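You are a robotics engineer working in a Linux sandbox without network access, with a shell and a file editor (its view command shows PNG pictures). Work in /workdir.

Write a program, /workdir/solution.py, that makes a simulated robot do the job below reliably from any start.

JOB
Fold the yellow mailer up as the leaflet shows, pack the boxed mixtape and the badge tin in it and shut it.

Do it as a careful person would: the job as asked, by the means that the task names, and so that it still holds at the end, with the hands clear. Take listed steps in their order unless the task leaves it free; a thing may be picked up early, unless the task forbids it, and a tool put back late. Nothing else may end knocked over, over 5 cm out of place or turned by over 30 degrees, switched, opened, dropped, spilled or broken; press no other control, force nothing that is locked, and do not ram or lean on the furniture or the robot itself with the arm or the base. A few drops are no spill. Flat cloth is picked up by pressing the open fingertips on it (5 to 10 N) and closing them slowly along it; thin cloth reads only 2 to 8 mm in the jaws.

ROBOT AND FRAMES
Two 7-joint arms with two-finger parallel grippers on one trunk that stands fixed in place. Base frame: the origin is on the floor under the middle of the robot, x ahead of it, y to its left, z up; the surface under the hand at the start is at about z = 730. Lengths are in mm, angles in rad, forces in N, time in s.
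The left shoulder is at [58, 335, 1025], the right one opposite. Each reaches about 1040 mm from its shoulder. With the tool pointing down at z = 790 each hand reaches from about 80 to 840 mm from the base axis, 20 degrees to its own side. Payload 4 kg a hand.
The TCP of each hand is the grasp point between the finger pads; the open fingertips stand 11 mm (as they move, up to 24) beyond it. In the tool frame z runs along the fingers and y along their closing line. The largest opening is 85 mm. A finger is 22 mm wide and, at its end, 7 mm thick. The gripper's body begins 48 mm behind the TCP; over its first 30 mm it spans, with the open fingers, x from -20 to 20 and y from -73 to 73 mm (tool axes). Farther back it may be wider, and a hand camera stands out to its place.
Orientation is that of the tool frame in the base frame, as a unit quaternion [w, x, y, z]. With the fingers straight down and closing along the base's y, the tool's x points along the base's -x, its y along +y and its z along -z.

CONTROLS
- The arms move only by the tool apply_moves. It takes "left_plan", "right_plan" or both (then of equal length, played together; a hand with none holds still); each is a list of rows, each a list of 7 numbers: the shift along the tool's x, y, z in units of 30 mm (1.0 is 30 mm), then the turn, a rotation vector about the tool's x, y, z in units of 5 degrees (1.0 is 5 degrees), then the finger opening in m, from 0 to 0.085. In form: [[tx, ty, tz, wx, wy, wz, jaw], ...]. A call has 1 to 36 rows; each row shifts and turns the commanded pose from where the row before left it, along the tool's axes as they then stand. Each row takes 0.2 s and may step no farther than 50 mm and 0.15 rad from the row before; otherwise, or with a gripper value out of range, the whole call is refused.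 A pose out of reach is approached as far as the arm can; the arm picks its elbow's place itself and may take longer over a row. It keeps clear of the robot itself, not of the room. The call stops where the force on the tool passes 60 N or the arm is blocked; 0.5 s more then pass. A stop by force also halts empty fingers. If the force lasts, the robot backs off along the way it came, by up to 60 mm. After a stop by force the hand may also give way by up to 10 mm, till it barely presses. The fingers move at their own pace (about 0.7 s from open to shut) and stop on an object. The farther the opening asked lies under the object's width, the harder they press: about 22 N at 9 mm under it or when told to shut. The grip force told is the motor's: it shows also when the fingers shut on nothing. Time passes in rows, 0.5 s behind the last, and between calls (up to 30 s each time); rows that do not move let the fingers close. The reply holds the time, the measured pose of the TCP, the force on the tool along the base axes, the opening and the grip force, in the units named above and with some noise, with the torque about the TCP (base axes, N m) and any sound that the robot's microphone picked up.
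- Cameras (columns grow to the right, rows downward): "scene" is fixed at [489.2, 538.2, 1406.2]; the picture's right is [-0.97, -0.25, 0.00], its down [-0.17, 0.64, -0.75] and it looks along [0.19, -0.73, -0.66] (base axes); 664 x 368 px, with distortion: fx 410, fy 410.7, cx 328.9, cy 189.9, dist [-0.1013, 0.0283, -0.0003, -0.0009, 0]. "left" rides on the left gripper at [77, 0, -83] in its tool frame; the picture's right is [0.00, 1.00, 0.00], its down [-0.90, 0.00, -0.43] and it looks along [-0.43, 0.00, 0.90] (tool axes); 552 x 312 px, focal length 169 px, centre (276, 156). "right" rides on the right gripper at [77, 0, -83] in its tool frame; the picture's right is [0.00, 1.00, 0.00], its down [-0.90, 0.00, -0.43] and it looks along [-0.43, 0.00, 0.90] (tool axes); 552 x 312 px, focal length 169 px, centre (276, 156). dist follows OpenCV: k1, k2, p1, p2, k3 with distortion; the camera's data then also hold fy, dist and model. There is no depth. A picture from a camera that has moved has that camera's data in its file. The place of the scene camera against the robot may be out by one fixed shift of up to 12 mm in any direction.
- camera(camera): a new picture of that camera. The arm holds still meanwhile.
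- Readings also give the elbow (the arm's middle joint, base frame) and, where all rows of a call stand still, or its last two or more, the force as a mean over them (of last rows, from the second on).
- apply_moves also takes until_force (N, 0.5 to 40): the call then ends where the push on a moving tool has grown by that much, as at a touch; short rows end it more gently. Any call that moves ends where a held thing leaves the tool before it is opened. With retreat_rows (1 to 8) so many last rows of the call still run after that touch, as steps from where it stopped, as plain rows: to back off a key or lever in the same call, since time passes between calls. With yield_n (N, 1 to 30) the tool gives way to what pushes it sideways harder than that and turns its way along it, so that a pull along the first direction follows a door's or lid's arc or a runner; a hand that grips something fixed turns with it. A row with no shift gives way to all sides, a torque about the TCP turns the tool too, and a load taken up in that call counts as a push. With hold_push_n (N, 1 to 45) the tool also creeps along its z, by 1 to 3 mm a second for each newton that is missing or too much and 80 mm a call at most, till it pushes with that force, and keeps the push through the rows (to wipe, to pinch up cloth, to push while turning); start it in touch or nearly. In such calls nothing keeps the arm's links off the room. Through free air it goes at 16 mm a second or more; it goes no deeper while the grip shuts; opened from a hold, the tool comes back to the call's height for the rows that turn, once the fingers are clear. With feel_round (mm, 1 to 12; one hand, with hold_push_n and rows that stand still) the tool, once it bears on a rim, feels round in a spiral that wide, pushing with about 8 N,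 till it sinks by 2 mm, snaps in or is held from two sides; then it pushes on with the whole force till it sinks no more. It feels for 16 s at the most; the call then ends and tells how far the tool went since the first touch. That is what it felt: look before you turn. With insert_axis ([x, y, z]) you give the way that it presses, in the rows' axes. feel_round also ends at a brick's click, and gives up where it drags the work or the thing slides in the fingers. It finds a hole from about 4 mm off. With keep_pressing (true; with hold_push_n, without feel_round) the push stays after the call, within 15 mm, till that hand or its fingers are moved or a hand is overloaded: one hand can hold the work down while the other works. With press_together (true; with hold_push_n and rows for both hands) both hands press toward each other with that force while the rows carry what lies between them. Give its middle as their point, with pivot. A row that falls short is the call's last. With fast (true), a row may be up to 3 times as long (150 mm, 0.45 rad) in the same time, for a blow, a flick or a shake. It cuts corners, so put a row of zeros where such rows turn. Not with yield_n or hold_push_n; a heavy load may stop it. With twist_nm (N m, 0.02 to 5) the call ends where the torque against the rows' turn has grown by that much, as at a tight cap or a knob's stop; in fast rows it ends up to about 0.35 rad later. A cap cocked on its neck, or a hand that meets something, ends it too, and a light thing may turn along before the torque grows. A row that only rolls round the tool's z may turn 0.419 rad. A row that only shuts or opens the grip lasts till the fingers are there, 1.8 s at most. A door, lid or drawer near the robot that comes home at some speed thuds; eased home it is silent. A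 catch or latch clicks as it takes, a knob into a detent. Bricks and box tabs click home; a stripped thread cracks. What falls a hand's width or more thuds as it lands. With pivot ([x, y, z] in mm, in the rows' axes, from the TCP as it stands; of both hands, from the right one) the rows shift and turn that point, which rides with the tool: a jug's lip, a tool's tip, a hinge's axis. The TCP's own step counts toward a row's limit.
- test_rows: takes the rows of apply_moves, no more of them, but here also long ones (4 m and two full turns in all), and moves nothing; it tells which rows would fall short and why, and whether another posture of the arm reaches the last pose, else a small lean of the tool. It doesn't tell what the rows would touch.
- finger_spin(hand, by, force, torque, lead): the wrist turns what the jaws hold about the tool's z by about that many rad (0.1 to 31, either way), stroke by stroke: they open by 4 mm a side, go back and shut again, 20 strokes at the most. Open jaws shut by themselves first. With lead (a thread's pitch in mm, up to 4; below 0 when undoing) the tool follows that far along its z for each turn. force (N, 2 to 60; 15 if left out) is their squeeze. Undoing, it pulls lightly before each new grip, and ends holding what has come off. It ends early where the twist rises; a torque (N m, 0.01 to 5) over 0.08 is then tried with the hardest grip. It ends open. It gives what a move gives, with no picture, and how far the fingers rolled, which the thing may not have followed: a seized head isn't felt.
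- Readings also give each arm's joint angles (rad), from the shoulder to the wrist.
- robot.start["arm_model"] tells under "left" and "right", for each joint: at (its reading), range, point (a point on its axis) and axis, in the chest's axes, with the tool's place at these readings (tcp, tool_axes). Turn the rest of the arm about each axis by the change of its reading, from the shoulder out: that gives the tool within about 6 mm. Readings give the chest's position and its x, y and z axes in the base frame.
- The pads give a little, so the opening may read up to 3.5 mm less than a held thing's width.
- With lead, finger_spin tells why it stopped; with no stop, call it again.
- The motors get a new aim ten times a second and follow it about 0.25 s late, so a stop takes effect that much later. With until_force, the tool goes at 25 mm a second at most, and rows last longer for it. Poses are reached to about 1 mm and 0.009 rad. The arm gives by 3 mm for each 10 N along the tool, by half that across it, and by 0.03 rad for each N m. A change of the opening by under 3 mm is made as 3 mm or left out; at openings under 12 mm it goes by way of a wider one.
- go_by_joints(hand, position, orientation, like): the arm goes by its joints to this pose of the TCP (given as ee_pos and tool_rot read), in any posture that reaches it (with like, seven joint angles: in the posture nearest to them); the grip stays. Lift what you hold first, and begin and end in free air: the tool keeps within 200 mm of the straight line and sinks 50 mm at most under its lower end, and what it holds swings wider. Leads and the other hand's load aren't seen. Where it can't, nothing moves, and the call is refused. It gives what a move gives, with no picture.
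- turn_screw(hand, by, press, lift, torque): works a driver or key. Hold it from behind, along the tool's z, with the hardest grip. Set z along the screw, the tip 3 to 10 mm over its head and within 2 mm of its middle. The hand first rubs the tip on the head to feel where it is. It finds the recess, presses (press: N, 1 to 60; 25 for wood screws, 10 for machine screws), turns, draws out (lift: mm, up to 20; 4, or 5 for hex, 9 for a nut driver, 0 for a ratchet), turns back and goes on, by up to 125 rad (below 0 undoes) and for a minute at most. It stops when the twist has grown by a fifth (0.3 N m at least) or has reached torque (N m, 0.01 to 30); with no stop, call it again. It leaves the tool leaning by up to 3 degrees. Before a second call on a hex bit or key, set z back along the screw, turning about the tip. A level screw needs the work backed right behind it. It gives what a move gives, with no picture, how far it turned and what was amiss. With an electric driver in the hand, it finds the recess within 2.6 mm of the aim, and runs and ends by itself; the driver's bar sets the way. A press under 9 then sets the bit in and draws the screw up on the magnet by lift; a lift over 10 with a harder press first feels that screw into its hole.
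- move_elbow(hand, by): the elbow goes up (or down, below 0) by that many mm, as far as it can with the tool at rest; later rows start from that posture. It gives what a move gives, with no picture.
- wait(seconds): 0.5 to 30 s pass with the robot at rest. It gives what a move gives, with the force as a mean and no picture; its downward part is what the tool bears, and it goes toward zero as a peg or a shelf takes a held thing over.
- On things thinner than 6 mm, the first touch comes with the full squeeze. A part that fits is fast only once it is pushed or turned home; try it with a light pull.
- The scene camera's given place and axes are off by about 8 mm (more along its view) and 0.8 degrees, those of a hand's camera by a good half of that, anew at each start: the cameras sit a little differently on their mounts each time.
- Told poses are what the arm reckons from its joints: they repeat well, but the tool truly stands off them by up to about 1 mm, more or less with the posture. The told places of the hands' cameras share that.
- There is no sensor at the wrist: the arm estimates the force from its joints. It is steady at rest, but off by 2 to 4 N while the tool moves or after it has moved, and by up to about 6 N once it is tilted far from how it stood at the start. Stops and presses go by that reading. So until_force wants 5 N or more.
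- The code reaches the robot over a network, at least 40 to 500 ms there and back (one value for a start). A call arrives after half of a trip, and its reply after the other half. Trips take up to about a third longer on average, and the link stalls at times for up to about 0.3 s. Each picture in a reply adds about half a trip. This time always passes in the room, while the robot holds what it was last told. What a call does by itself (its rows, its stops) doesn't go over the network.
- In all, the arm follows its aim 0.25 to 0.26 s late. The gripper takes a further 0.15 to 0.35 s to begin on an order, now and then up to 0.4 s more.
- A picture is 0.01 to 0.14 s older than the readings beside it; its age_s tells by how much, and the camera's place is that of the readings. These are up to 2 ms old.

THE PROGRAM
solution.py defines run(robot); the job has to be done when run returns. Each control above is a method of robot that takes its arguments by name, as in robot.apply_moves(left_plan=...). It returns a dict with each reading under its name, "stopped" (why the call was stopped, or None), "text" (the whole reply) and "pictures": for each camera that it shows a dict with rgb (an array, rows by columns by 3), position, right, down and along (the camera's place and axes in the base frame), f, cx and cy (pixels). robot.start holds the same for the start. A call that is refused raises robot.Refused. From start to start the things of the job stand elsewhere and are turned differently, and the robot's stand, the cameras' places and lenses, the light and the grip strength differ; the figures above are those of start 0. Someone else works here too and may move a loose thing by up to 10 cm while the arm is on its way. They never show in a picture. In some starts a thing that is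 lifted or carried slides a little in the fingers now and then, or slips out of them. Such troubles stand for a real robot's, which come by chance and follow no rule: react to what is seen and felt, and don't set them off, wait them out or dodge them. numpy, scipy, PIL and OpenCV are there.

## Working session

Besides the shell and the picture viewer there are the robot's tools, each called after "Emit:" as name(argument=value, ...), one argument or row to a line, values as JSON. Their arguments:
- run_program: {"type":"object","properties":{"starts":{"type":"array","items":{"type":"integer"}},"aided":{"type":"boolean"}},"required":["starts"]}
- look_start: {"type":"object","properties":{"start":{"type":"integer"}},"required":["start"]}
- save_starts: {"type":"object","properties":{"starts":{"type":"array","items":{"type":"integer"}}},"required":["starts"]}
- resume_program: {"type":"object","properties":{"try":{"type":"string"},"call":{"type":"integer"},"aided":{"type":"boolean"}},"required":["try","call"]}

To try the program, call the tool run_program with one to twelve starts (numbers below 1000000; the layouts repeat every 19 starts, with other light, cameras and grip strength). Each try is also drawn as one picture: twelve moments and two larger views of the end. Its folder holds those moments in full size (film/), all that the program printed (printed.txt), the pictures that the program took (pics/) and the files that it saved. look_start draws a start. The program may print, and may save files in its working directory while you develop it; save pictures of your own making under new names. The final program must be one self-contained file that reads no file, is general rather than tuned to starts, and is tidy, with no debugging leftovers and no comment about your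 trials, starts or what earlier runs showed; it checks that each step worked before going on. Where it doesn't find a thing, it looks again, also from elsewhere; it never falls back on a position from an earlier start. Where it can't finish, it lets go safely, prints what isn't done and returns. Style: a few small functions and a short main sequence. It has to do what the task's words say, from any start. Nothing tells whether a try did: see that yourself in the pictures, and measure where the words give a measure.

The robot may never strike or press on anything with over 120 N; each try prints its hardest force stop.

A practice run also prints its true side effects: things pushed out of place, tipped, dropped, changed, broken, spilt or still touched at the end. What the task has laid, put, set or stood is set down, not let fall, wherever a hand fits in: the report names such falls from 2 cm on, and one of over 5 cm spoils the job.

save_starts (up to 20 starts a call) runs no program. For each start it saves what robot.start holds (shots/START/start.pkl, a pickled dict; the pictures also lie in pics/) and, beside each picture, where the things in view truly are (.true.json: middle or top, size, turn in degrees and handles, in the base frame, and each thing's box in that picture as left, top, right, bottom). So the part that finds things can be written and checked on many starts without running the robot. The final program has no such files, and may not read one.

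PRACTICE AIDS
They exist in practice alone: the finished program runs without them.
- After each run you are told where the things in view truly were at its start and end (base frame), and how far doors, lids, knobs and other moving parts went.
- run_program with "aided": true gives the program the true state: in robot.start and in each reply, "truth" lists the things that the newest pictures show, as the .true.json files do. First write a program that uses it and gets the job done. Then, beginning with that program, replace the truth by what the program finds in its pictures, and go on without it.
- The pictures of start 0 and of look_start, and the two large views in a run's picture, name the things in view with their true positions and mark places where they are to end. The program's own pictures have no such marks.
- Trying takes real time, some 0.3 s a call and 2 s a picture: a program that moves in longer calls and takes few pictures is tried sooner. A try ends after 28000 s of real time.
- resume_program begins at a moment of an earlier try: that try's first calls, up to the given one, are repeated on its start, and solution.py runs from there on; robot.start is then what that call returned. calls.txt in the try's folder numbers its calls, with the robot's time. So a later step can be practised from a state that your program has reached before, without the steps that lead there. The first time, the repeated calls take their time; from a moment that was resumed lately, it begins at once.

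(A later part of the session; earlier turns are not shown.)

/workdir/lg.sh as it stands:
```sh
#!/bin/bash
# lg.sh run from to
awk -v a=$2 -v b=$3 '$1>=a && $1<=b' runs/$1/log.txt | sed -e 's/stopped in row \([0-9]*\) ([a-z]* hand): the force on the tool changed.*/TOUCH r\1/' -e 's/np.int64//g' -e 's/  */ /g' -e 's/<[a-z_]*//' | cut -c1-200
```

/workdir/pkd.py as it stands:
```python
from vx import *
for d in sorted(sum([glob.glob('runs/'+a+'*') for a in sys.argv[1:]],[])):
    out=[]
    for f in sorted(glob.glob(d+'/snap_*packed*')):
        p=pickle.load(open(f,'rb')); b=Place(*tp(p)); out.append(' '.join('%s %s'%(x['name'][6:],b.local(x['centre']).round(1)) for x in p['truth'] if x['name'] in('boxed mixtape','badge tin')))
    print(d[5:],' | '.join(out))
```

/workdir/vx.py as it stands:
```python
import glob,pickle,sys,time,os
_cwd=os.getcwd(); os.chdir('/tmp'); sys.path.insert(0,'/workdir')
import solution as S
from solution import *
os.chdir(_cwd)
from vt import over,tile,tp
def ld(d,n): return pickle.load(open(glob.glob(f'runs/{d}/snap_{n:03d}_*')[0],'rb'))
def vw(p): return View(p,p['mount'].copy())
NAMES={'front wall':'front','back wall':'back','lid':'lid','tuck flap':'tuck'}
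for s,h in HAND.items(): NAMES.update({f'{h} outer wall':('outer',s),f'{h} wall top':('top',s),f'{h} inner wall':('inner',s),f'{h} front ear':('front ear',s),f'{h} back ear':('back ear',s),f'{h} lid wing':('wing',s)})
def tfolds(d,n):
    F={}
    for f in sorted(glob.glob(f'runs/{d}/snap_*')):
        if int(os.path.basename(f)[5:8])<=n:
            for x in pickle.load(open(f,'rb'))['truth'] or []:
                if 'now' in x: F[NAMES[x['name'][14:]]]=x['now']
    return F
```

View /workdir/v/a.png

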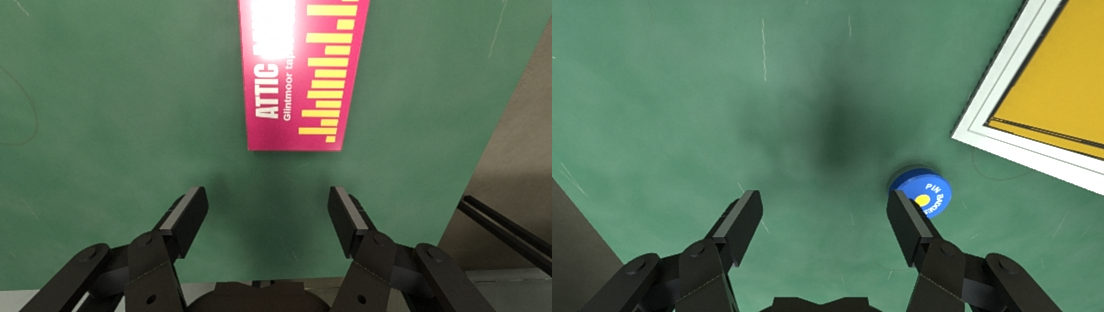

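Emit:
run_program(
  starts=[2,11,0,1,4,7,9,13],
  aided=true,
)

```text
start 2: the program ran to its end; ended at 431 s after 214 calls; force stops 0; side effects: none; picture: runs/053_start2/film.png
truly, at the start (base frame, mm): yellow mailer middle [594.0, -140.0, 731.0], turned -111.0 degrees; boxed mixtape middle [813.0, 123.0, 764.0], turned -87.0 degrees; yellow mailer inside top [598.0, -141.0, 733.0], turned -111.0 degrees; badge tin middle [763.0, -424.0, 740.0], turned -53.0 degrees
truly, at the end (base frame, mm): yellow mailer inside top [555.0, 5.0, 733.0], turned -87.0 degrees; yellow mailer left wall top middle [546.0, 105.0, 780.0], turned to 91.1 degrees (shut 90.0, open 0.0); yellow mailer right wall top middle [556.0, -96.0, 780.0], turned to 92.8 degrees (shut 90.0, open 0.0); yellow mailer left outer wall middle [546.0, 108.0, 756.0], turned to 89.4 degrees (shut 90.0, open 0.0); yellow mailer left lid wing middle [546.0, 96.0, 762.0], turned to 90.2 degrees (shut 90.0, open 0.0); yellow mailer right outer wall middle [557.0, -99.0, 756.0], turned to 89.4 degrees (shut 90.0, open 0.0); yellow mailer right inner wall middle [556.0, -92.0, 756.0], turned to 86.4 degrees (shut 90.0, open 0.0); yellow mailer right lid wing middle [555.0, -84.0, 762.0], turned to 102.4 degrees (shut 90.0, open 0.0); yellow mailer lid middle [552.0, 4.0, 779.0], turned to 90.2 degrees (shut 90.0, open 0.0); yellow mailer tuck flap middle [501.0, 2.0, 757.0], turned to 89.3 degrees (shut 90.0, open 0.0); yellow mailer front wall middle [498.0, 2.0, 756.0], turned to 89.1 degrees (shut 90.0, open 0.0); yellow mailer back wall middle [603.0, 7.0, 756.0], turned to 91.3 degrees (shut 90.0, open 0.0)
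truly, parts that move: yellow mailer left front ear turns from 90 (shut) to 0 (open) degrees: -0 at the start, -62.6 to 168.1 on the way, 89.4 at the end; yellow mailer left inner wall turns from 90 (shut) to 0 (open) degrees: 0 at the start, 0 to 107.5 on the way, 88.1 at the end; yellow mailer left wall top turns from 90 (shut) to 0 (open) degrees: 0 at the start, 0 to 93.7 on the way, 91.1 at the end; yellow mailer left outer wall turns from 90 (shut) to 0 (open) degrees: 0 at the start, 0 to 90.6 on the way, 89.4 at the end; yellow mailer front wall turns from 90 (shut) to 0 (open) degrees: 0 at the start, -0.8 to 156 on the way, 89.1 at the end; yellow mailer left back ear turns from 90 (shut) to 0 (open) degrees: 0 at the start, -46.9 to 161.1 on the way, 89.5 at the end; yellow mailer right front ear turns from 90 (shut) to 0 (open) degrees: -0 at the start, -62.6 to 166.2 on the way, 89.4 at the end; yellow mailer right outer wall turns from 90 (shut) to 0 (open) degrees: 0 at the start, 0 to 90.6 on the way, 89.4 at the end

start 11: the program ran to its end; ended at 465 s after 204 calls; force stops 0; side effects: none; picture: runs/053_start11/film.png
truly, at the start (base frame, mm): yellow mailer middle [602.0, -96.0, 731.0], turned -81.0 degrees; boxed mixtape middle [692.0, 231.0, 764.0], turned -63.0 degrees; yellow mailer inside top [606.0, -95.0, 733.0], turned -81.0 degrees; badge tin middle [694.0, -392.0, 740.0], turned -82.0 degrees; yellow mailer left inner wall middle [573.0, 85.0, 731.0], turned to 0.0 degrees (shut 90.0, open 0.0); yellow mailer left wall top middle [577.0, 58.0, 731.0], turned to 0.0 degrees (shut 90.0, open 0.0); yellow mailer left outer wall middle [582.0, 31.0, 731.0], turned to 0.0 degrees (shut 90.0, open 0.0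); yellow mailer left front ear middle [508.0, 13.0, 731.0], turned to -0.0 degrees (shut 90.0, open 0.0); yellow mailer left back ear middle [657.0, 37.0, 731.0], turned to 0.0 degrees (shut 90.0, open 0.0); yellow mailer left lid wing middle [736.0, 36.0, 731.0], turned to 0.0 degrees (shut 90.0, open 0.0); yellow mailer front wall middle [526.0, -108.0, 731.0], turned to 0.0 degrees (shut 90.0, open 0.0); yellow mailer back wall middle [678.0, -84.0, 731.0], turned to -0.0 degrees (shut 90.0, open 0.0); yellow mailer lid middle [752.0, -72.0, 731.0], turned to -0.0 degrees (shut 90.0, open 0.0)
truly, at the end (base frame, mm): yellow mailer inside top [560.0, 7.0, 733.0], turned -90.0 degrees; yellow mailer left wall top middle [556.0, 107.0, 780.0], turned to 92.3 degrees (shut 90.0, open 0.0); yellow mailer right wall top middle [556.0, -93.0, 780.0], turned to 92.5 degrees (shut 90.0, open 0.0); yellow mailer left outer wall middle [556.0, 110.0, 756.0], turned to 89.4 degrees (shut 90.0, open 0.0); yellow mailer left lid wing middle [556.0, 99.0, 761.0], turned to 90.1 degrees (shut 90.0, open 0.0); yellow mailer left inner wall middle [556.0, 103.0, 756.0], turned to 86.9 degrees (shut 90.0, open 0.0); yellow mailer right outer wall middle [556.0, -97.0, 756.0], turned to 89.4 degrees (shut 90.0, open 0.0); yellow mailer right inner wall middle [556.0, -90.0, 756.0], turned to 86.7 degrees (shut 90.0, open 0.0); yellow mailer right lid wing middle [555.0, -81.0, 762.0], turned to 102.7 degrees (shut 90.0, open 0.0); yellow mailer lid middle [556.0, 7.0, 779.0], turned to 90.3 degrees (shut 90.0, open 0.0); yellow mailer tuck flap middle [506.0, 7.0, 756.0], turned to 89.2 degrees (shut 90.0, open 0.0); yellow mailer front wall middle [503.0, 7.0, 756.0], turned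 to 89.0 degrees (shut 90.0, open 0.0); yellow mailer back wall middle [608.0, 7.0, 756.0], turned to 91.4 degrees (shut 90.0, open 0.0)
truly, parts that move: yellow mailer left inner wall turns from 90 (shut) to 0 (open) degrees: 0 at the start, 0 to 106.3 on the way, 86.9 at the end; yellow mailer left wall top turns from 90 (shut) to 0 (open) degrees: 0 at the start, 0 to 93.9 on the way, 92.3 at the end; yellow mailer left outer wall turns from 90 (shut) to 0 (open) degrees: 0 at the start, 0 to 90.5 on the way, 89.4 at the end; yellow mailer left front ear turns from 90 (shut) to 0 (open) degrees: -0 at the start, -68 to 168.8 on the way, 89.4 at the end; yellow mailer left back ear turns from 90 (shut) to 0 (open) degrees: 0 at the start, -47.5 to 161.7 on the way, 89.5 at the end; yellow mailer left lid wing turns from 90 (shut) to 0 (open) degrees: 0 at the start, -3.6 to 166.5 on the way, 90.1 at the end; yellow mailer front wall turns from 90 (shut) to 0 (open) degrees: 0 at the start, -0.9 to 157.6 on the way, 89 at the end; yellow mailer back wall turns from 90 (shut) to 0 (open) degrees: -0 at the start, -0.4 to 152.4 on the way, 91.4 at the end

start 0: the program ran to its end; ended at 407 s after 206 calls; force stops 0; side effects: none; picture: runs/053_start0/film.png
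truly, at the start (base frame, mm): yellow mailer middle [620.0, -14.0, 731.0], turned -109.0 degrees; boxed mixtape middle [807.0, 185.0, 764.0], turned -126.0 degrees; yellow mailer inside top [624.0, -15.0, 733.0], turned -109.0 degrees; badge tin middle [719.0, -310.0, 740.0], turned -57.0 degrees; yellow mailer right inner wall middle [561.0, -188.0, 731.0], turned to 0.0 degrees (shut 90.0, open 0.0); yellow mailer right wall top middle [570.0, -162.0, 731.0], turned to 0.0 degrees (shut 90.0, open 0.0); yellow mailer right front ear middle [509.0, -106.0, 731.0], turned to -0.0 degrees (shut 90.0, open 0.0); yellow mailer right outer wall middle [579.0, -135.0, 731.0], turned to 0.0 degrees (shut 90.0, open 0.0); yellow mailer right back ear middle [653.0, -154.0, 731.0], turned to 0.0 degrees (shut 90.0, open 0.0); yellow mailer left front ear middle [587.0, 126.0, 731.0], turned to -0.0 degrees (shut 90.0, open 0.0); yellow mailer front wall middle [547.0, 11.0, 731.0], turned to 0.0 degrees (shut 90.0, open 0.0); yellow mailer right lid wing middle [731.0, -167.0, 731.0], turned to 0.0 degrees (shut 90.0, open 0.0); yellow mailer left inner wall middle [679.0, 160.0, 731.0], turned to 0.0 degrees (shut 90.0, open 0.0); yellow mailer left wall top middle [670.0, 134.0, 731.0], turned to 0.0 degrees (shut 90.0, open 0.0); yellow mailer left outer wall middle [661.0, 107.0, 731.0], turned to 0.0 degrees (shut 90.0, open 0.0); yellow mailer back wall middle [693.0, -39.0, 731.0], turned to -0.0 degrees (shut 90.0, open 0.0)
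truly, at the end (base frame, mm): yellow mailer inside top [562.0, 9.0, 733.0], turned -89.0 degrees; yellow mailer left wall top middle [555.0, 109.0, 780.0], turned to 91.7 degrees (shut 90.0, open 0.0); yellow mailer right wall top middle [560.0, -92.0, 780.0], turned to 92.5 degrees (shut 90.0, open 0.0); yellow mailer left outer wall middle [555.0, 112.0, 756.0], turned to 89.4 degrees (shut 90.0, open 0.0); yellow mailer left lid wing middle [555.0, 101.0, 761.0], turned to 88.6 degrees (shut 90.0, open 0.0); yellow mailer right outer wall middle [560.0, -95.0, 756.0], turned to 89.4 degrees (shut 90.0, open 0.0); yellow mailer right inner wall middle [560.0, -88.0, 756.0], turned to 86.7 degrees (shut 90.0, open 0.0); yellow mailer right lid wing middle [559.0, -79.0, 762.0], turned to 102.6 degrees (shut 90.0, open 0.0); yellow mailer lid middle [558.0, 9.0, 779.0], turned to 90.1 degrees (shut 90.0, open 0.0); yellow mailer tuck flap middle [508.0, 7.0, 756.0], turned to 89.4 degrees (shut 90.0, open 0.0); yellow mailer front wall middle [505.0, 7.0, 756.0], turned to 88.9 degrees (shut 90.0, open 0.0); yellow mailer back wall middle [609.0, 10.0, 756.0], turned to 91.5 degrees (shut 90.0, open 0.0)
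truly, parts that move: yellow mailer right inner wall turns from 90 (shut) to 0 (open) degrees: 0 at the start, 0 to 109.2 on the way, 86.7 at the end; yellow mailer right wall top turns from 90 (shut) to 0 (open) degrees: 0 at the start, -0.1 to 94.1 on the way, 92.5 at the end; yellow mailer right front ear turns from 90 (shut) to 0 (open) degrees: -0 at the start, -61.8 to 166.2 on the way, 89.4 at the end; yellow mailer right outer wall turns from 90 (shut) to 0 (open) degrees: 0 at the start, 0 to 90.5 on the way, 89.4 at the end; yellow mailer right back ear turns from 90 (shut) to 0 (open) degrees: 0 at the start, -50.7 to 160.9 on the way, 89.5 at the end; yellow mailer left front ear turns from 90 (shut) to 0 (open) degrees: -0 at the start, -61.8 to 168.9 on the way, 89.4 at the end; yellow mailer front wall turns from 90 (shut) to 0 (open) degrees: 0 at the start, -1.1 to 155.7 on the way, 88.9 at the end; yellow mailer right lid wing turns from 90 (shut) to 0 (open) degrees: 0 at the start, 0 to 172 on the way, 102.6 at the end

start 1: the program ran to its end; ended at 440 s after 203 calls; force stops 0; side effects: none; picture: runs/053_start1/film.png
truly, at the start (base frame, mm): yellow mailer middle [623.0, 18.0, 731.0], turned -105.0 degrees; boxed mixtape middle [864.0, 165.0, 764.0], turned -95.0 degrees; yellow mailer inside top [627.0, 17.0, 733.0], turned -105.0 degrees; badge tin middle [657.0, -257.0, 740.0], turned -101.0 degrees; yellow mailer left front ear middle [581.0, 156.0, 731.0], turned to -0.0 degrees (shut 90.0, open 0.0); yellow mailer right inner wall middle [576.0, -159.0, 731.0], turned to 0.0 degrees (shut 90.0, open 0.0); yellow mailer left wall top middle [663.0, 169.0, 731.0], turned to 0.0 degrees (shut 90.0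, open 0.0); yellow mailer left inner wall middle [670.0, 195.0, 731.0], turned to 0.0 degrees (shut 90.0, open 0.0); yellow mailer left outer wall middle [656.0, 142.0, 731.0], turned to 0.0 degrees (shut 90.0, open 0.0); yellow mailer right wall top middle [583.0, -132.0, 731.0], turned to 0.0 degrees (shut 90.0, open 0.0); yellow mailer front wall middle [549.0, 38.0, 731.0], turned to 0.0 degrees (shut 90.0, open 0.0); yellow mailer right front ear middle [518.0, -81.0, 731.0], turned to -0.0 degrees (shut 90.0, open 0.0); yellow mailer right outer wall middle [590.0, -105.0, 731.0], turned to 0.0 degrees (shut 90.0, open 0.0); yellow mailer right back ear middle [664.0, -119.0, 731.0], turned to 0.0 degrees (shut 90.0, open 0.0); yellow mailer left back ear middle [727.0, 117.0, 731.0], turned to 0.0 degrees (shut 90.0, open 0.0); yellow mailer back wall middle [697.0, -1.0, 731.0], turned to -0.0 degrees (shut 90.0, open 0.0)
truly, at the end (base frame, mm): yellow mailer inside top [564.0, 3.0, 733.0], turned -88.0 degrees; yellow mailer left wall top middle [556.0, 103.0, 780.0], turned to 90.8 degrees (shut 90.0, open 0.0); yellow mailer right wall top middle [564.0, -97.0, 780.0], turned to 92.8 degrees (shut 90.0, open 0.0); yellow mailer left outer wall middle [556.0, 107.0, 756.0], turned to 89.4 degrees (shut 90.0, open 0.0); yellow mailer left lid wing middle [556.0, 95.0, 762.0], turned to 88.6 degrees (shut 90.0, open 0.0); yellow mailer right outer wall middle [564.0, -100.0, 756.0], turned to 89.4 degrees (shut 90.0, open 0.0); yellow mailer right lid wing middle [563.0, -85.0, 763.0], turned to 102.7 degrees (shut 90.0, open 0.0); yellow mailer right inner wall middle [564.0, -93.0, 756.0], turned to 86.4 degrees (shut 90.0, open 0.0); yellow mailer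 lid middle [560.0, 3.0, 780.0], turned to 89.4 degrees (shut 90.0, open 0.0); yellow mailer tuck flap middle [510.0, 1.0, 758.0], turned to 90.1 degrees (shut 90.0, open 0.0); yellow mailer front wall middle [507.0, 1.0, 756.0], turned to 89.0 degrees (shut 90.0, open 0.0); yellow mailer back wall middle [612.0, 5.0, 756.0], turned to 91.5 degrees (shut 90.0, open 0.0)
truly, parts that move: yellow mailer left front ear turns from 90 (shut) to 0 (open) degrees: -0 at the start, -67.7 to 168.1 on the way, 89.4 at the end; yellow mailer right inner wall turns from 90 (shut) to 0 (open) degrees: 0 at the start, 0 to 109 on the way, 86.4 at the end; yellow mailer left wall top turns from 90 (shut) to 0 (open) degrees: 0 at the start, 0 to 93.3 on the way, 90.8 at the end; yellow mailer left inner wall turns from 90 (shut) to 0 (open) degrees: 0 at the start, 0 to 110.7 on the way, 88.3 at the end; yellow mailer left outer wall turns from 90 (shut) to 0 (open) degrees: 0 at the start, 0 to 90.5 on the way, 89.4 at the end; yellow mailer right wall top turns from 90 (shut) to 0 (open) degrees: 0 at the start, -0.1 to 94.1 on the way, 92.8 at the end; yellow mailer front wall turns from 90 (shut) to 0 (open) degrees: 0 at the start, -1 to 157.5 on the way, 89 at the end; yellow mailer right front ear turns from 90 (shut) to 0 (open) degrees: -0 at the start, -67.7 to 165 on the way, 89.4 at the end

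start 4: the program ran to its end; ended at 375 s after 204 calls; force stops 0; side effects: none; picture: runs/053_start4/film.png
truly, at the start (base frame, mm): yellow mailer middle [619.0, -1.0, 731.0], turned -93.0 degrees; boxed mixtape middle [876.0, 204.0, 764.0], turned -106.0 degrees; yellow mailer inside top [623.0, -2.0, 733.0], turned -93.0 degrees; badge tin middle [735.0, -231.0, 740.0], turned -75.0 degrees; yellow mailer left front ear middle [549.0, 125.0, 731.0], turned to -0.0 degrees (shut 90.0, open 0.0); yellow mailer right front ear middle [538.0, -120.0, 731.0], turned to -0.0 degrees (shut 90.0, open 0.0); yellow mailer left inner wall middle [627.0, 182.0, 731.0], turned to 0.0 degrees (shut 90.0, open 0.0); yellow mailer left wall top middle [626.0, 154.0, 731.0], turned to 0.0 degrees (shut 90.0, open 0.0); yellow mailer right inner wall middle [610.0, -184.0, 731.0], turned to 0.0 degrees (shut 90.0, open 0.0); yellow mailer left outer wall middle [624.0, 127.0, 731.0], turned to 0.0 degrees (shut 90.0, open 0.0); yellow mailer right wall top middle [612.0, -157.0, 731.0], turned to 0.0 degrees (shut 90.0, open 0.0); yellow mailer right outer wall middle [613.0, -129.0, 731.0], turned to 0.0 degrees (shut 90.0, open 0.0); yellow mailer front wall middle [542.0, 2.0, 731.0], turned to 0.0 degrees (shut 90.0, open 0.0); yellow mailer left back ear middle [700.0, 118.0, 731.0], turned to 0.0 degrees (shut 90.0, open 0.0); yellow mailer right back ear middle [689.0, -127.0, 731.0], turned to 0.0 degrees (shut 90.0, open 0.0); yellow mailer back wall middle [696.0, -5.0, 731.0], turned to -0.0 degrees (shut 90.0, open 0.0)
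truly, at the end (base frame, mm): yellow mailer inside top [561.0, 2.0, 733.0], turned -90.0 degrees; yellow mailer left wall top middle [556.0, 102.0, 780.0], turned to 91.1 degrees (shut 90.0, open 0.0); yellow mailer right wall top middle [557.0, -99.0, 780.0], turned to 91.9 degrees (shut 90.0, open 0.0); yellow mailer left outer wall middle [556.0, 105.0, 756.0], turned to 89.4 degrees (shut 90.0, open 0.0); yellow mailer right outer wall middle [557.0, -102.0, 756.0], turned to 89.4 degrees (shut 90.0, open 0.0); yellow mailer left lid wing middle [556.0, 94.0, 761.0], turned to 88.8 degrees (shut 90.0, open 0.0); yellow mailer right inner wall middle [557.0, -95.0, 756.0], turned to 87.2 degrees (shut 90.0, open 0.0); yellow mailer right lid wing middle [557.0, -87.0, 762.0], turned to 102.6 degrees (shut 90.0, open 0.0); yellow mailer lid middle [557.0, 2.0, 779.0], turned to 90.4 degrees (shut 90.0, open 0.0); yellow mailer tuck flap middle [507.0, 1.0, 756.0], turned to 89.1 degrees (shut 90.0, open 0.0); yellow mailer front wall middle [504.0, 1.0, 756.0], turned to 89.0 degrees (shut 90.0, open 0.0); yellow mailer back wall middle [609.0, 2.0, 756.0], turned to 91.4 degrees (shut 90.0, open 0.0)
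truly, parts that move: yellow mailer left front ear turns from 90 (shut) to 0 (open) degrees: -0 at the start, -69.5 to 166.8 on the way, 89.4 at the end; yellow mailer right front ear turns from 90 (shut) to 0 (open) degrees: -0 at the start, -69.5 to 161.2 on the way, 89.4 at the end; yellow mailer left inner wall turns from 90 (shut) to 0 (open) degrees: 0 at the start, 0 to 110.8 on the way, 88 at the end; yellow mailer left wall top turns from 90 (shut) to 0 (open) degrees: 0 at the start, 0 to 93.2 on the way, 91.1 at the end; yellow mailer right inner wall turns from 90 (shut) to 0 (open) degrees: 0 at the start, 0 to 110.7 on the way, 87.2 at the end; yellow mailer left outer wall turns from 90 (shut) to 0 (open) degrees: 0 at the start, 0 to 90.6 on the way, 89.4 at the end; yellow mailer right wall top turns from 90 (shut) to 0 (open) degrees: 0 at the start, 0 to 93.6 on the way, 91.9 at the end; yellow mailer right outer wall turns from 90 (shut) to 0 (open) degrees: 0 at the start, 0 to 90.6 on the way, 89.4 at the end

start 7: the program ran to its end; ended at 445 s after 236 calls; force stops 0; side effects: none; picture: runs/053_start7/film.png
truly, at the start (base frame, mm): yellow mailer middle [625.0, -74.0, 731.0], turned -111.0 degrees; boxed mixtape middle [701.0, 240.0, 764.0], turned -92.0 degrees; yellow mailer inside top [629.0, -76.0, 733.0], turned -111.0 degrees; badge tin middle [713.0, -391.0, 740.0], turned -114.0 degrees; yellow mailer right inner wall middle [561.0, -246.0, 731.0], turned to 0.0 degrees (shut 90.0, open 0.0); yellow mailer right front ear middle [511.0, -162.0, 731.0], turned to -0.0 degrees (shut 90.0, open 0.0); yellow mailer right wall top middle [571.0, -220.0, 731.0], turned to 0.0 degrees (shut 90.0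, open 0.0); yellow mailer right outer wall middle [580.0, -194.0, 731.0], turned to 0.0 degrees (shut 90.0, open 0.0); yellow mailer right back ear middle [653.0, -215.0, 731.0], turned to 0.0 degrees (shut 90.0, open 0.0); yellow mailer front wall middle [553.0, -47.0, 731.0], turned to 0.0 degrees (shut 90.0, open 0.0); yellow mailer right lid wing middle [731.0, -231.0, 731.0], turned to 0.0 degrees (shut 90.0, open 0.0); yellow mailer back wall middle [697.0, -101.0, 731.0], turned to -0.0 degrees (shut 90.0, open 0.0)
truly, at the end (base frame, mm): yellow mailer middle [553.0, 3.0, 731.0], turned -88.0 degrees; yellow mailer inside top [557.0, 4.0, 733.0], turned -88.0 degrees; yellow mailer left wall top middle [550.0, 104.0, 780.0], turned to 91.9 degrees (shut 90.0, open 0.0); yellow mailer right wall top middle [557.0, -97.0, 780.0], turned to 93.0 degrees (shut 90.0, open 0.0); yellow mailer left outer wall middle [550.0, 107.0, 756.0], turned to 89.4 degrees (shut 90.0, open 0.0); yellow mailer left lid wing middle [550.0, 96.0, 761.0], turned to 88.8 degrees (shut 90.0, open 0.0); yellow mailer right outer wall middle [557.0, -100.0, 756.0], turned to 89.4 degrees (shut 90.0, open 0.0); yellow mailer right inner wall middle [557.0, -93.0, 756.0], turned to 86.1 degrees (shut 90.0, open 0.0); yellow mailer lid middle [554.0, 3.0, 779.0], turned to 90.8 degrees (shut 90.0, open 0.0); yellow mailer tuck flap middle [503.0, 1.0, 756.0], turned to 88.7 degrees (shut 90.0, open 0.0); yellow mailer front wall middle [500.0, 2.0, 756.0], turned to 89.3 degrees (shut 90.0, open 0.0); yellow mailer back wall middle [605.0, 5.0, 756.0], turned to 91.2 degrees (shut 90.0, open 0.0)
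truly, parts that move: yellow mailer right inner wall turns from 90 (shut) to 0 (open) degrees: 0 at the start, 0 to 110.3 on the way, 86.1 at the end; yellow mailer right front ear turns from 90 (shut) to 0 (open) degrees: -0 at the start, -68 to 166.9 on the way, 89.4 at the end; yellow mailer right wall top turns from 90 (shut) to 0 (open) degrees: 0 at the start, 0 to 94.5 on the way, 93 at the end; yellow mailer right outer wall turns from 90 (shut) to 0 (open) degrees: 0 at the start, 0 to 90.5 on the way, 89.4 at the end; yellow mailer right back ear turns from 90 (shut) to 0 (open) degrees: 0 at the start, -50.2 to 160.3 on the way, 89.5 at the end; yellow mailer front wall turns from 90 (shut) to 0 (open) degrees: 0 at the start, -0.9 to 157.6 on the way, 89.3 at the end; yellow mailer right lid wing turns from 90 (shut) to 0 (open) degrees: 0 at the start, 0 to 172 on the way, 145.2 at the end; yellow mailer back wall turns from 90 (shut) to 0 (open) degrees: -0 at the start, -0.4 to 152.2 on the way, 91.2 at the end

start 9: the program ran to its end; ended at 468 s after 211 calls; force stops 0; side effects: none; picture: runs/053_start9/film.png
truly, at the start (base frame, mm): yellow mailer middle [605.0, 107.0, 731.0], turned -59.0 degrees; boxed mixtape middle [720.0, 364.0, 764.0], turned -123.0 degrees; yellow mailer inside top [608.0, 109.0, 733.0], turned -59.0 degrees; badge tin middle [741.0, -242.0, 740.0], turned -72.0 degrees; yellow mailer right front ear middle [604.0, -37.0, 731.0], turned to -0.0 degrees (shut 90.0, open 0.0); yellow mailer front wall middle [539.0, 67.0, 731.0], turned to 0.0 degrees (shut 90.0, open 0.0); yellow mailer right outer wall middle [671.0, -3.0, 731.0], turned to 0.0 degrees (shut 90.0, open 0.0); yellow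 mailer right wall top middle [686.0, -27.0, 731.0], turned to 0.0 degrees (shut 90.0, open 0.0); yellow mailer right inner wall middle [700.0, -50.0, 731.0], turned to 0.0 degrees (shut 90.0, open 0.0); yellow mailer right back ear middle [733.0, 41.0, 731.0], turned to 0.0 degrees (shut 90.0, open 0.0); yellow mailer left front ear middle [476.0, 172.0, 731.0], turned to -0.0 degrees (shut 90.0, open 0.0); yellow mailer back wall middle [670.0, 147.0, 731.0], turned to -0.0 degrees (shut 90.0, open 0.0); yellow mailer left outer wall middle [538.0, 216.0, 731.0], turned to 0.0 degrees (shut 90.0, open 0.0); yellow mailer right lid wing middle [793.0, 93.0, 731.0], turned to 0.0 degrees (shut 90.0, open 0.0); yellow mailer left wall top middle [523.0, 240.0, 731.0], turned to 0.0 degrees (shut 90.0, open 0.0); yellow mailer lid middle [735.0, 186.0, 731.0], turned to -0.0 degrees (shut 90.0, open 0.0)
truly, at the end (base frame, mm): yellow mailer inside top [559.0, 9.0, 733.0], turned -90.0 degrees; yellow mailer left wall top middle [555.0, 109.0, 780.0], turned to 92.2 degrees (shut 90.0, open 0.0); yellow mailer right wall top middle [556.0, -91.0, 780.0], turned to 92.4 degrees (shut 90.0, open 0.0); yellow mailer left outer wall middle [555.0, 113.0, 756.0], turned to 89.4 degrees (shut 90.0, open 0.0); yellow mailer left lid wing middle [555.0, 100.0, 761.0], turned to 92.5 degrees (shut 90.0, open 0.0); yellow mailer right outer wall middle [556.0, -94.0, 756.0], turned to 89.4 degrees (shut 90.0, open 0.0); yellow mailer right inner wall middle [556.0, -87.0, 756.0], turned to 86.8 degrees (shut 90.0, open 0.0); yellow mailer right lid wing middle [556.0, -79.0, 762.0], turned to 102.7 degrees (shut 90.0, open 0.0); yellow mailer lid middle [556.0, 9.0, 779.0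], turned to 90.7 degrees (shut 90.0, open 0.0); yellow mailer tuck flap middle [506.0, 9.0, 756.0], turned to 88.8 degrees (shut 90.0, open 0.0); yellow mailer front wall middle [503.0, 9.0, 756.0], turned to 89.2 degrees (shut 90.0, open 0.0); yellow mailer back wall middle [607.0, 9.0, 756.0], turned to 91.2 degrees (shut 90.0, open 0.0)
truly, parts that move: yellow mailer right front ear turns from 90 (shut) to 0 (open) degrees: -0 at the start, -64.9 to 167.5 on the way, 89.4 at the end; yellow mailer front wall turns from 90 (shut) to 0 (open) degrees: 0 at the start, -0.8 to 156.6 on the way, 89.2 at the end; yellow mailer right outer wall turns from 90 (shut) to 0 (open) degrees: 0 at the start, 0 to 90.6 on the way, 89.4 at the end; yellow mailer right wall top turns from 90 (shut) to 0 (open) degrees: 0 at the start, 0 to 93.9 on the way, 92.4 at the end; yellow mailer right inner wall turns from 90 (shut) to 0 (open) degrees: 0 at the start, 0 to 109.2 on the way, 86.8 at the end; yellow mailer right back ear turns from 90 (shut) to 0 (open) degrees: 0 at the start, -51.3 to 160.5 on the way, 89.5 at the end; yellow mailer left front ear turns from 90 (shut) to 0 (open) degrees: -0 at the start, -64.9 to 167.5 on the way, 89.4 at the end; yellow mailer back wall turns from 90 (shut) to 0 (open) degrees: -0 at the start, -0.4 to 152.5 on the way, 91.2 at the end

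start 13: the program ran to its end; ended at 412 s after 215 calls; force stops 0; side effects: none; picture: runs/053_start13/film.png
truly, at the start (base frame, mm): yellow mailer middle [624.0, -3.0, 731.0], turned -103.0 degrees; boxed mixtape middle [741.0, 224.0, 764.0], turned -82.0 degrees; yellow mailer inside top [628.0, -4.0, 733.0], turned -103.0 degrees; badge tin middle [744.0, -261.0, 740.0], turned -84.0 degrees; yellow mailer right inner wall middle [583.0, -181.0, 731.0], turned to 0.0 degrees (shut 90.0, open 0.0); yellow mailer right wall top middle [589.0, -155.0, 731.0], turned to 0.0 degrees (shut 90.0, open 0.0); yellow mailer right outer wall middle [595.0, -128.0, 731.0], turned to 0.0 degrees (shut 90.0, open 0.0); yellow mailer right front ear middle [523.0, -105.0, 731.0], turned to -0.0 degrees (shut 90.0, open 0.0); yellow mailer right back ear middle [670.0, -139.0, 731.0], turned to 0.0 degrees (shut 90.0, open 0.0); yellow mailer right lid wing middle [749.0, -144.0, 731.0], turned to 0.0 degrees (shut 90.0, open 0.0); yellow mailer front wall middle [549.0, 14.0, 731.0], turned to 0.0 degrees (shut 90.0, open 0.0); yellow mailer back wall middle [699.0, -20.0, 731.0], turned to -0.0 degrees (shut 90.0, open 0.0); yellow mailer lid middle [772.0, -37.0, 731.0], turned to -0.0 degrees (shut 90.0, open 0.0); yellow mailer tuck flap middle [842.0, -53.0, 731.0], turned to -0.0 degrees (shut 90.0, open 0.0)
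truly, at the end (base frame, mm): yellow mailer inside top [592.0, 7.0, 733.0], turned -88.0 degrees; yellow mailer left wall top middle [585.0, 107.0, 780.0], turned to 92.2 degrees (shut 90.0, open 0.0); yellow mailer right wall top middle [591.0, -94.0, 780.0], turned to 92.4 degrees (shut 90.0, open 0.0); yellow mailer left outer wall middle [585.0, 110.0, 756.0], turned to 89.4 degrees (shut 90.0, open 0.0); yellow mailer left lid wing middle [585.0, 97.0, 762.0], turned to 93.8 degrees (shut 90.0, open 0.0); yellow mailer right outer wall middle [591.0, -97.0, 756.0], turned to 89.4 degrees (shut 90.0, open 0.0); yellow mailer right inner wall middle [591.0, -90.0, 756.0], turned to 86.7 degrees (shut 90.0, open 0.0); yellow mailer right lid wing middle [590.0, -82.0, 762.0], turned to 102.3 degrees (shut 90.0, open 0.0); yellow mailer lid middle [588.0, 7.0, 779.0], turned to 89.8 degrees (shut 90.0, open 0.0); yellow mailer tuck flap middle [538.0, 5.0, 757.0], turned to 89.7 degrees (shut 90.0, open 0.0); yellow mailer front wall middle [535.0, 5.0, 756.0], turned to 88.9 degrees (shut 90.0, open 0.0); yellow mailer back wall middle [640.0, 8.0, 756.0], turned to 91.5 degrees (shut 90.0, open 0.0)
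truly, parts that move: yellow mailer right inner wall turns from 90 (shut) to 0 (open) degrees: 0 at the start, 0 to 109.6 on the way, 86.7 at the end; yellow mailer right wall top turns from 90 (shut) to 0 (open) degrees: 0 at the start, 0 to 94.1 on the way, 92.4 at the end; yellow mailer right outer wall turns from 90 (shut) to 0 (open) degrees: 0 at the start, 0 to 90.6 on the way, 89.4 at the end; yellow mailer right front ear turns from 90 (shut) to 0 (open) degrees: -0 at the start, -68.7 to 164.8 on the way, 89.4 at the end; yellow mailer right back ear turns from 90 (shut) to 0 (open) degrees: 0 at the start, -51.4 to 160.2 on the way, 89.5 at the end; yellow mailer right lid wing turns from 90 (shut) to 0 (open) degrees: 0 at the start, 0 to 172 on the way, 102.3 at the end; yellow mailer front wall turns from 90 (shut) to 0 (open) degrees: 0 at the start, -0.9 to 157.8 on the way, 88.9 at the end; yellow mailer back wall turns from 90 (shut) to 0 (open) degrees: -0 at the start, -0.5 to 152.5 on the way, 91.5 at the end
```

```bash
cd /workdir; python pkd.py 053 | sed -e 's/.*| //' | tr '\n' ';'; echo; ./lg.sh 053_start7 186 232 | grep -v "inspect l\|leave_\|hold_wall"; ls v; python - <<'E'
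import cv2
im=cv2.imread('start0/pics/000_scene.png')
import glob
f=sorted(glob.glob('runs/053_start0/pics/*scene.png'))[0]; im=cv2.imread(f)
cv2.imwrite('v/a.png',cv2.resize(im[55:270,70:280],None,fx=4,fy=4,interpolation=cv2.INTER_CUBIC))
E
```

```text
mixtape [ 4.2 29.1 11. ] tin [  3.4 -52.9  13. ];mixtape [ 3.8 29.  11. ] tin [  3.6 -55.   13. ];mixtape [ 3.2 26.1 11. ] tin [  2.4 -55.9  13. ];mixtape [ 1.5 30.3 11. ] tin [  0.7 -53.7  13. ];mixtape [ 2.8 28.3 11. ] tin [  3.6 -52.8  13. ];mixtape [ 3. 28. 11.] tin [  2.5 -55.   13. ];mixtape [ 3.8 29.  11. ] tin [  2.6 -62.   13. ];mixtape [ 4.2 29.1 11. ] tin [  2.4 -53.9  13. ];
186 365s fold_right_wing_and_tuck l z204 w0.0 F[ 1 -1 -1] r z112 w5.9 F[-3 4 1] 
190 BOX inspect [551.6 4.2 2.1] moved [-1.3 4.8 1.2] m0.960 err [-1.7 1.2 0.1] {'Rwing': 103, 'tuck flap': 70}
195 BOX inspect [551.8 3.9 2. ] moved [ 0.2 -0.2 -0.1] m0.959 err [-1.5 0.9 -0.1] {'back': 90}
196 378s shut_lid l z147 w35.9 F[0 0 0] r z63 w50.3 F[-2 2 35] 
197 384s shut_lid l z69 w37.1 F[-4 1 5] r z63 w50.3 F[-2 3 35] 
198 385s shut_lid l z66 w35.9 F[2 0 0] r z63 w50.3 F[-2 3 35] stopped in row 4 (left hand): the held thing left the tool; the commanded pose is now the measured one 
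199 387s shut_lid l z62 w40.6 F[ 5 8 27] r z63 w50.3 F[-2 2 35] 
200 388s shut_lid l z114 w36.3 F[ 2 -1 -3] r z63 w50.3 F[-2 2 35] 
204 BOX inspect [550.8 4. 2.2] moved [-1. 0.1 0.2] m0.994 err [-2.5 1.1 0.2] {'Rwing': 107, 'tuck flap': 101}
209 BOX inspect [550.8 4. 2.3] moved [ 0. -0. 0.1] m0.991 err [-2.5 1. 0.2] {'lid': 74}
210 403s shut_lid l z147 w35.9 F[ 1 0 -1] r z63 w49.9 F[-3 3 36] 
211 408s shut_lid l z73 w38.2 F[-4 1 12] r z63 w49.9 F[-2 4 35] 
212 411s shut_lid l z62 w39.4 F[ 4 6 25] r z63 w49.9 F[-2 4 35] 
213 412s shut_lid l z114 w35.9 F[ 2 1 -3] r z63 w49.9 F[-2 3 36] 
217 BOX inspect [550.6 4.1 2.2] moved [-0.2 0.1 -0.1] m0.995 err [-2.7 1.2 0.3] {'Rwing': 110}
222 BOX inspect [550.8 4.1 2.4] moved [ 0.1 -0. 0.2] m0.993 err [-2.6 1. 0.4] 
223 424s shut_lid l z150 w35.9 F[1 0 0] r z63 w50.7 F[-2 2 35] 
224 429s shut_lid l z70 w39.4 F[-6 2 11] r z63 w50.7 F[-2 2 35] 
225 432s shut_lid l z43 w37.1 F[3 0 4] r z63 w50.7 F[-2 2 35] 
226 433s shut_lid l z112 w36.3 F[ 0 1 -1] r z63 w50.7 F[-3 2 36] 
230 BOX inspect [550.8 4.3 2.2] moved [ 0.1 0.3 -0.2] m0.999 err [-2.6 0.9 0.3] {'Rwing': 145, 'tuck flap': 89}
231 439s stand_clear l z204 w10.1 F[ 1 2 -2] r z205 w0.0 F[-1 3 0] 
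232 439s stand_clear l z210 w10.1 F[ 2 0 -2] r z205 w0.0 F[-1 3 0] 
a.png
b.png
scenes0.png
scenes1.png
```

View /workdir/v/a.png

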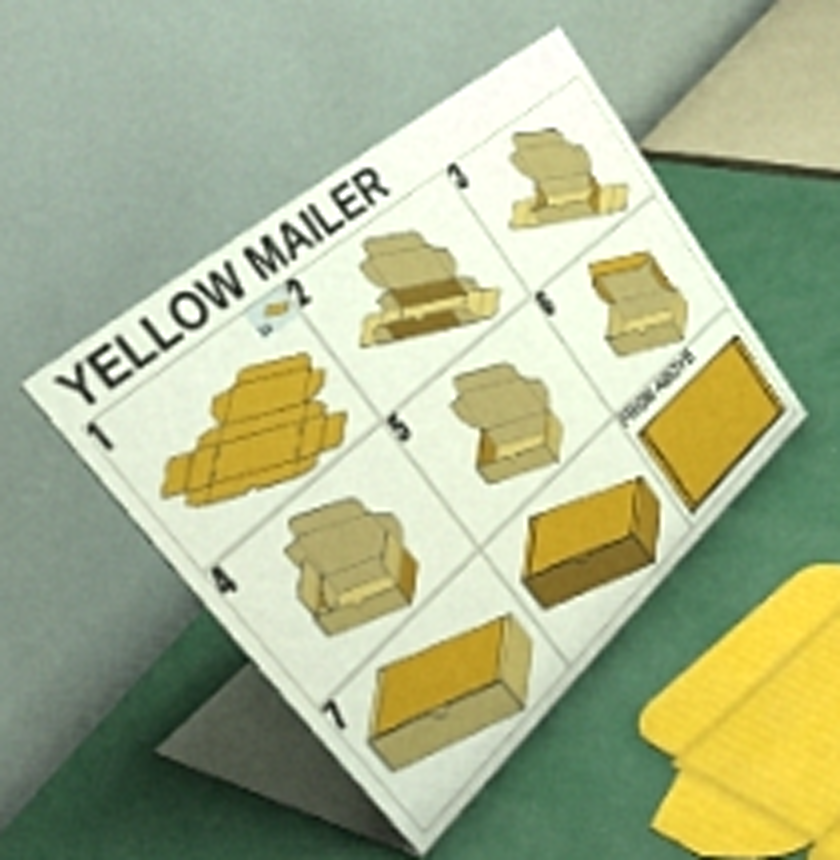

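```bash
cd /workdir && for r in 053_start7 051_start10 053_start0 053_start11 051_start5; do echo $r; grep -A0 "put_in\|close_on<take" runs/$r/log.txt | tail -8 | sed -e 's/<[a-z_]*//' -e 's/l z.* r z/r z/' -e 's/stopped in row \([0-9]*\).*changed.*/TOUCH \1/' | cut -c1-90 | tr '\n' '|'; echo; grep "THING approach.*tin" runs/$r/log.txt | tail -1; done
```

```text
053_start7
--|156 302s close_on r z22 w85.0 F[0 1 1]  |157 305s close_on r z12 w49.9 F[1 1 1]  |158 306s close_on r z25 w49.9 F[-1  1 -1]  |159 310s put_in r z57 w49.5 F[1 1 0]  |160 312s put_in r z24 w49.5 F[1 1 0] TOUCH 8|161 314s put_in r z25 w56.6 F[0 1 0]  |162 316s put_in r z108 w56.6 F[1 2 1]  |
155   THING approach<take_flat badge tin (array([ 730. , -324.3,    0. ]), False, '0.99') ('true', [730.0, -327.0, 740.0], -17.0, 0)
051_start10
--|160 325s close_on r z21 w84.7 F[ 1 -1  2]  |161 327s close_on r z12 w49.6 F[ 1 -1  2]  |162 328s close_on r z26 w49.6 F[ 4  0 -1]  |163 332s put_in r z56 w49.6 F[1 0 0]  |164 334s put_in r z22 w49.6 F[0 0 0] TOUCH 8|165 336s put_in r z23 w55.9 F[-1 -1 -1]  |166 338s put_in r z109 w56.2 F[ 3  0 -1]  |
159   THING approach<take_flat badge tin (array([ 671.1, -378.8,    0. ]), False, '0.99') ('true', [671.0, -380.0, 740.0], 12.0, 0)
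053_start0
151 304s close_on r z22 w85.2 F[ 0  0 -1]  |152 307s close_on r z12 w50.1 F[ 1  0 -1]  |153 308s close_on r z26 w50.1 F[ 1  0 -2]  |154 312s put_in r z57 w50.1 F[ 0  0 -1]  |155 314s put_in r z19 w50.1 F[ 1  1 -2]  |156 316s put_in r z18 w50.1 F[ 0 -1 -2]  |157 318s put_in r z20 w56.0 F[-1  0 -3]  |158 319s put_in r z111 w56.8 F[ 1 -1 -2]  |
150   THING approach<take_flat badge tin (array([ 719. , -307.2,    0. ]), False, '1.00') ('true', [719.0, -310.0, 740.0], 33.0, 0)
053_start11
149 351s close_on r z21 w85.1 F[2 1 0]  |150 354s close_on r z11 w49.6 F[0 0 2]  |151 355s close_on r z25 w49.6 F[2 0 0]  |152 360s put_in r z58 w49.6 F[-1  1  2]  |153 362s put_in r z18 w49.6 F[1 0 1]  |154 364s put_in r z18 w49.6 F[ 1 -1  1]  |155 366s put_in r z19 w56.0 F[0 0 1]  |156 367s put_in r z110 w56.3 F[0 1 2]  |
148   THING approach<take_flat badge tin (array([ 693.6, -389.4,    0. ]), False, '0.99') ('true', [694.0, -392.0, 740.0], 8.0, 0)
051_start5
159 349s close_on r z20 w85.2 F[2 0 0]  |160 352s close_on r z11 w49.6 F[ 3 -1  1]  |161 353s close_on r z25 w49.6 F[ 2  0 -2]  |162 358s put_in r z55 w49.6 F[ 2  1 -1]  |163 361s put_in r z17 w49.6 F[3 0 1]  |164 362s put_in r z17 w49.6 F[ 2 -1  1]  |165 364s put_in r z18 w56.4 F[1 1 0]  |166 366s put_in r z109 w56.4 F[3 2 0]  |
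158   THING approach<take_flat badge tin (array([ 670.8, -376.8,    0. ]), False, '0.99') ('true', [670.0, -380.0, 740.0], -24.0, 0)
```

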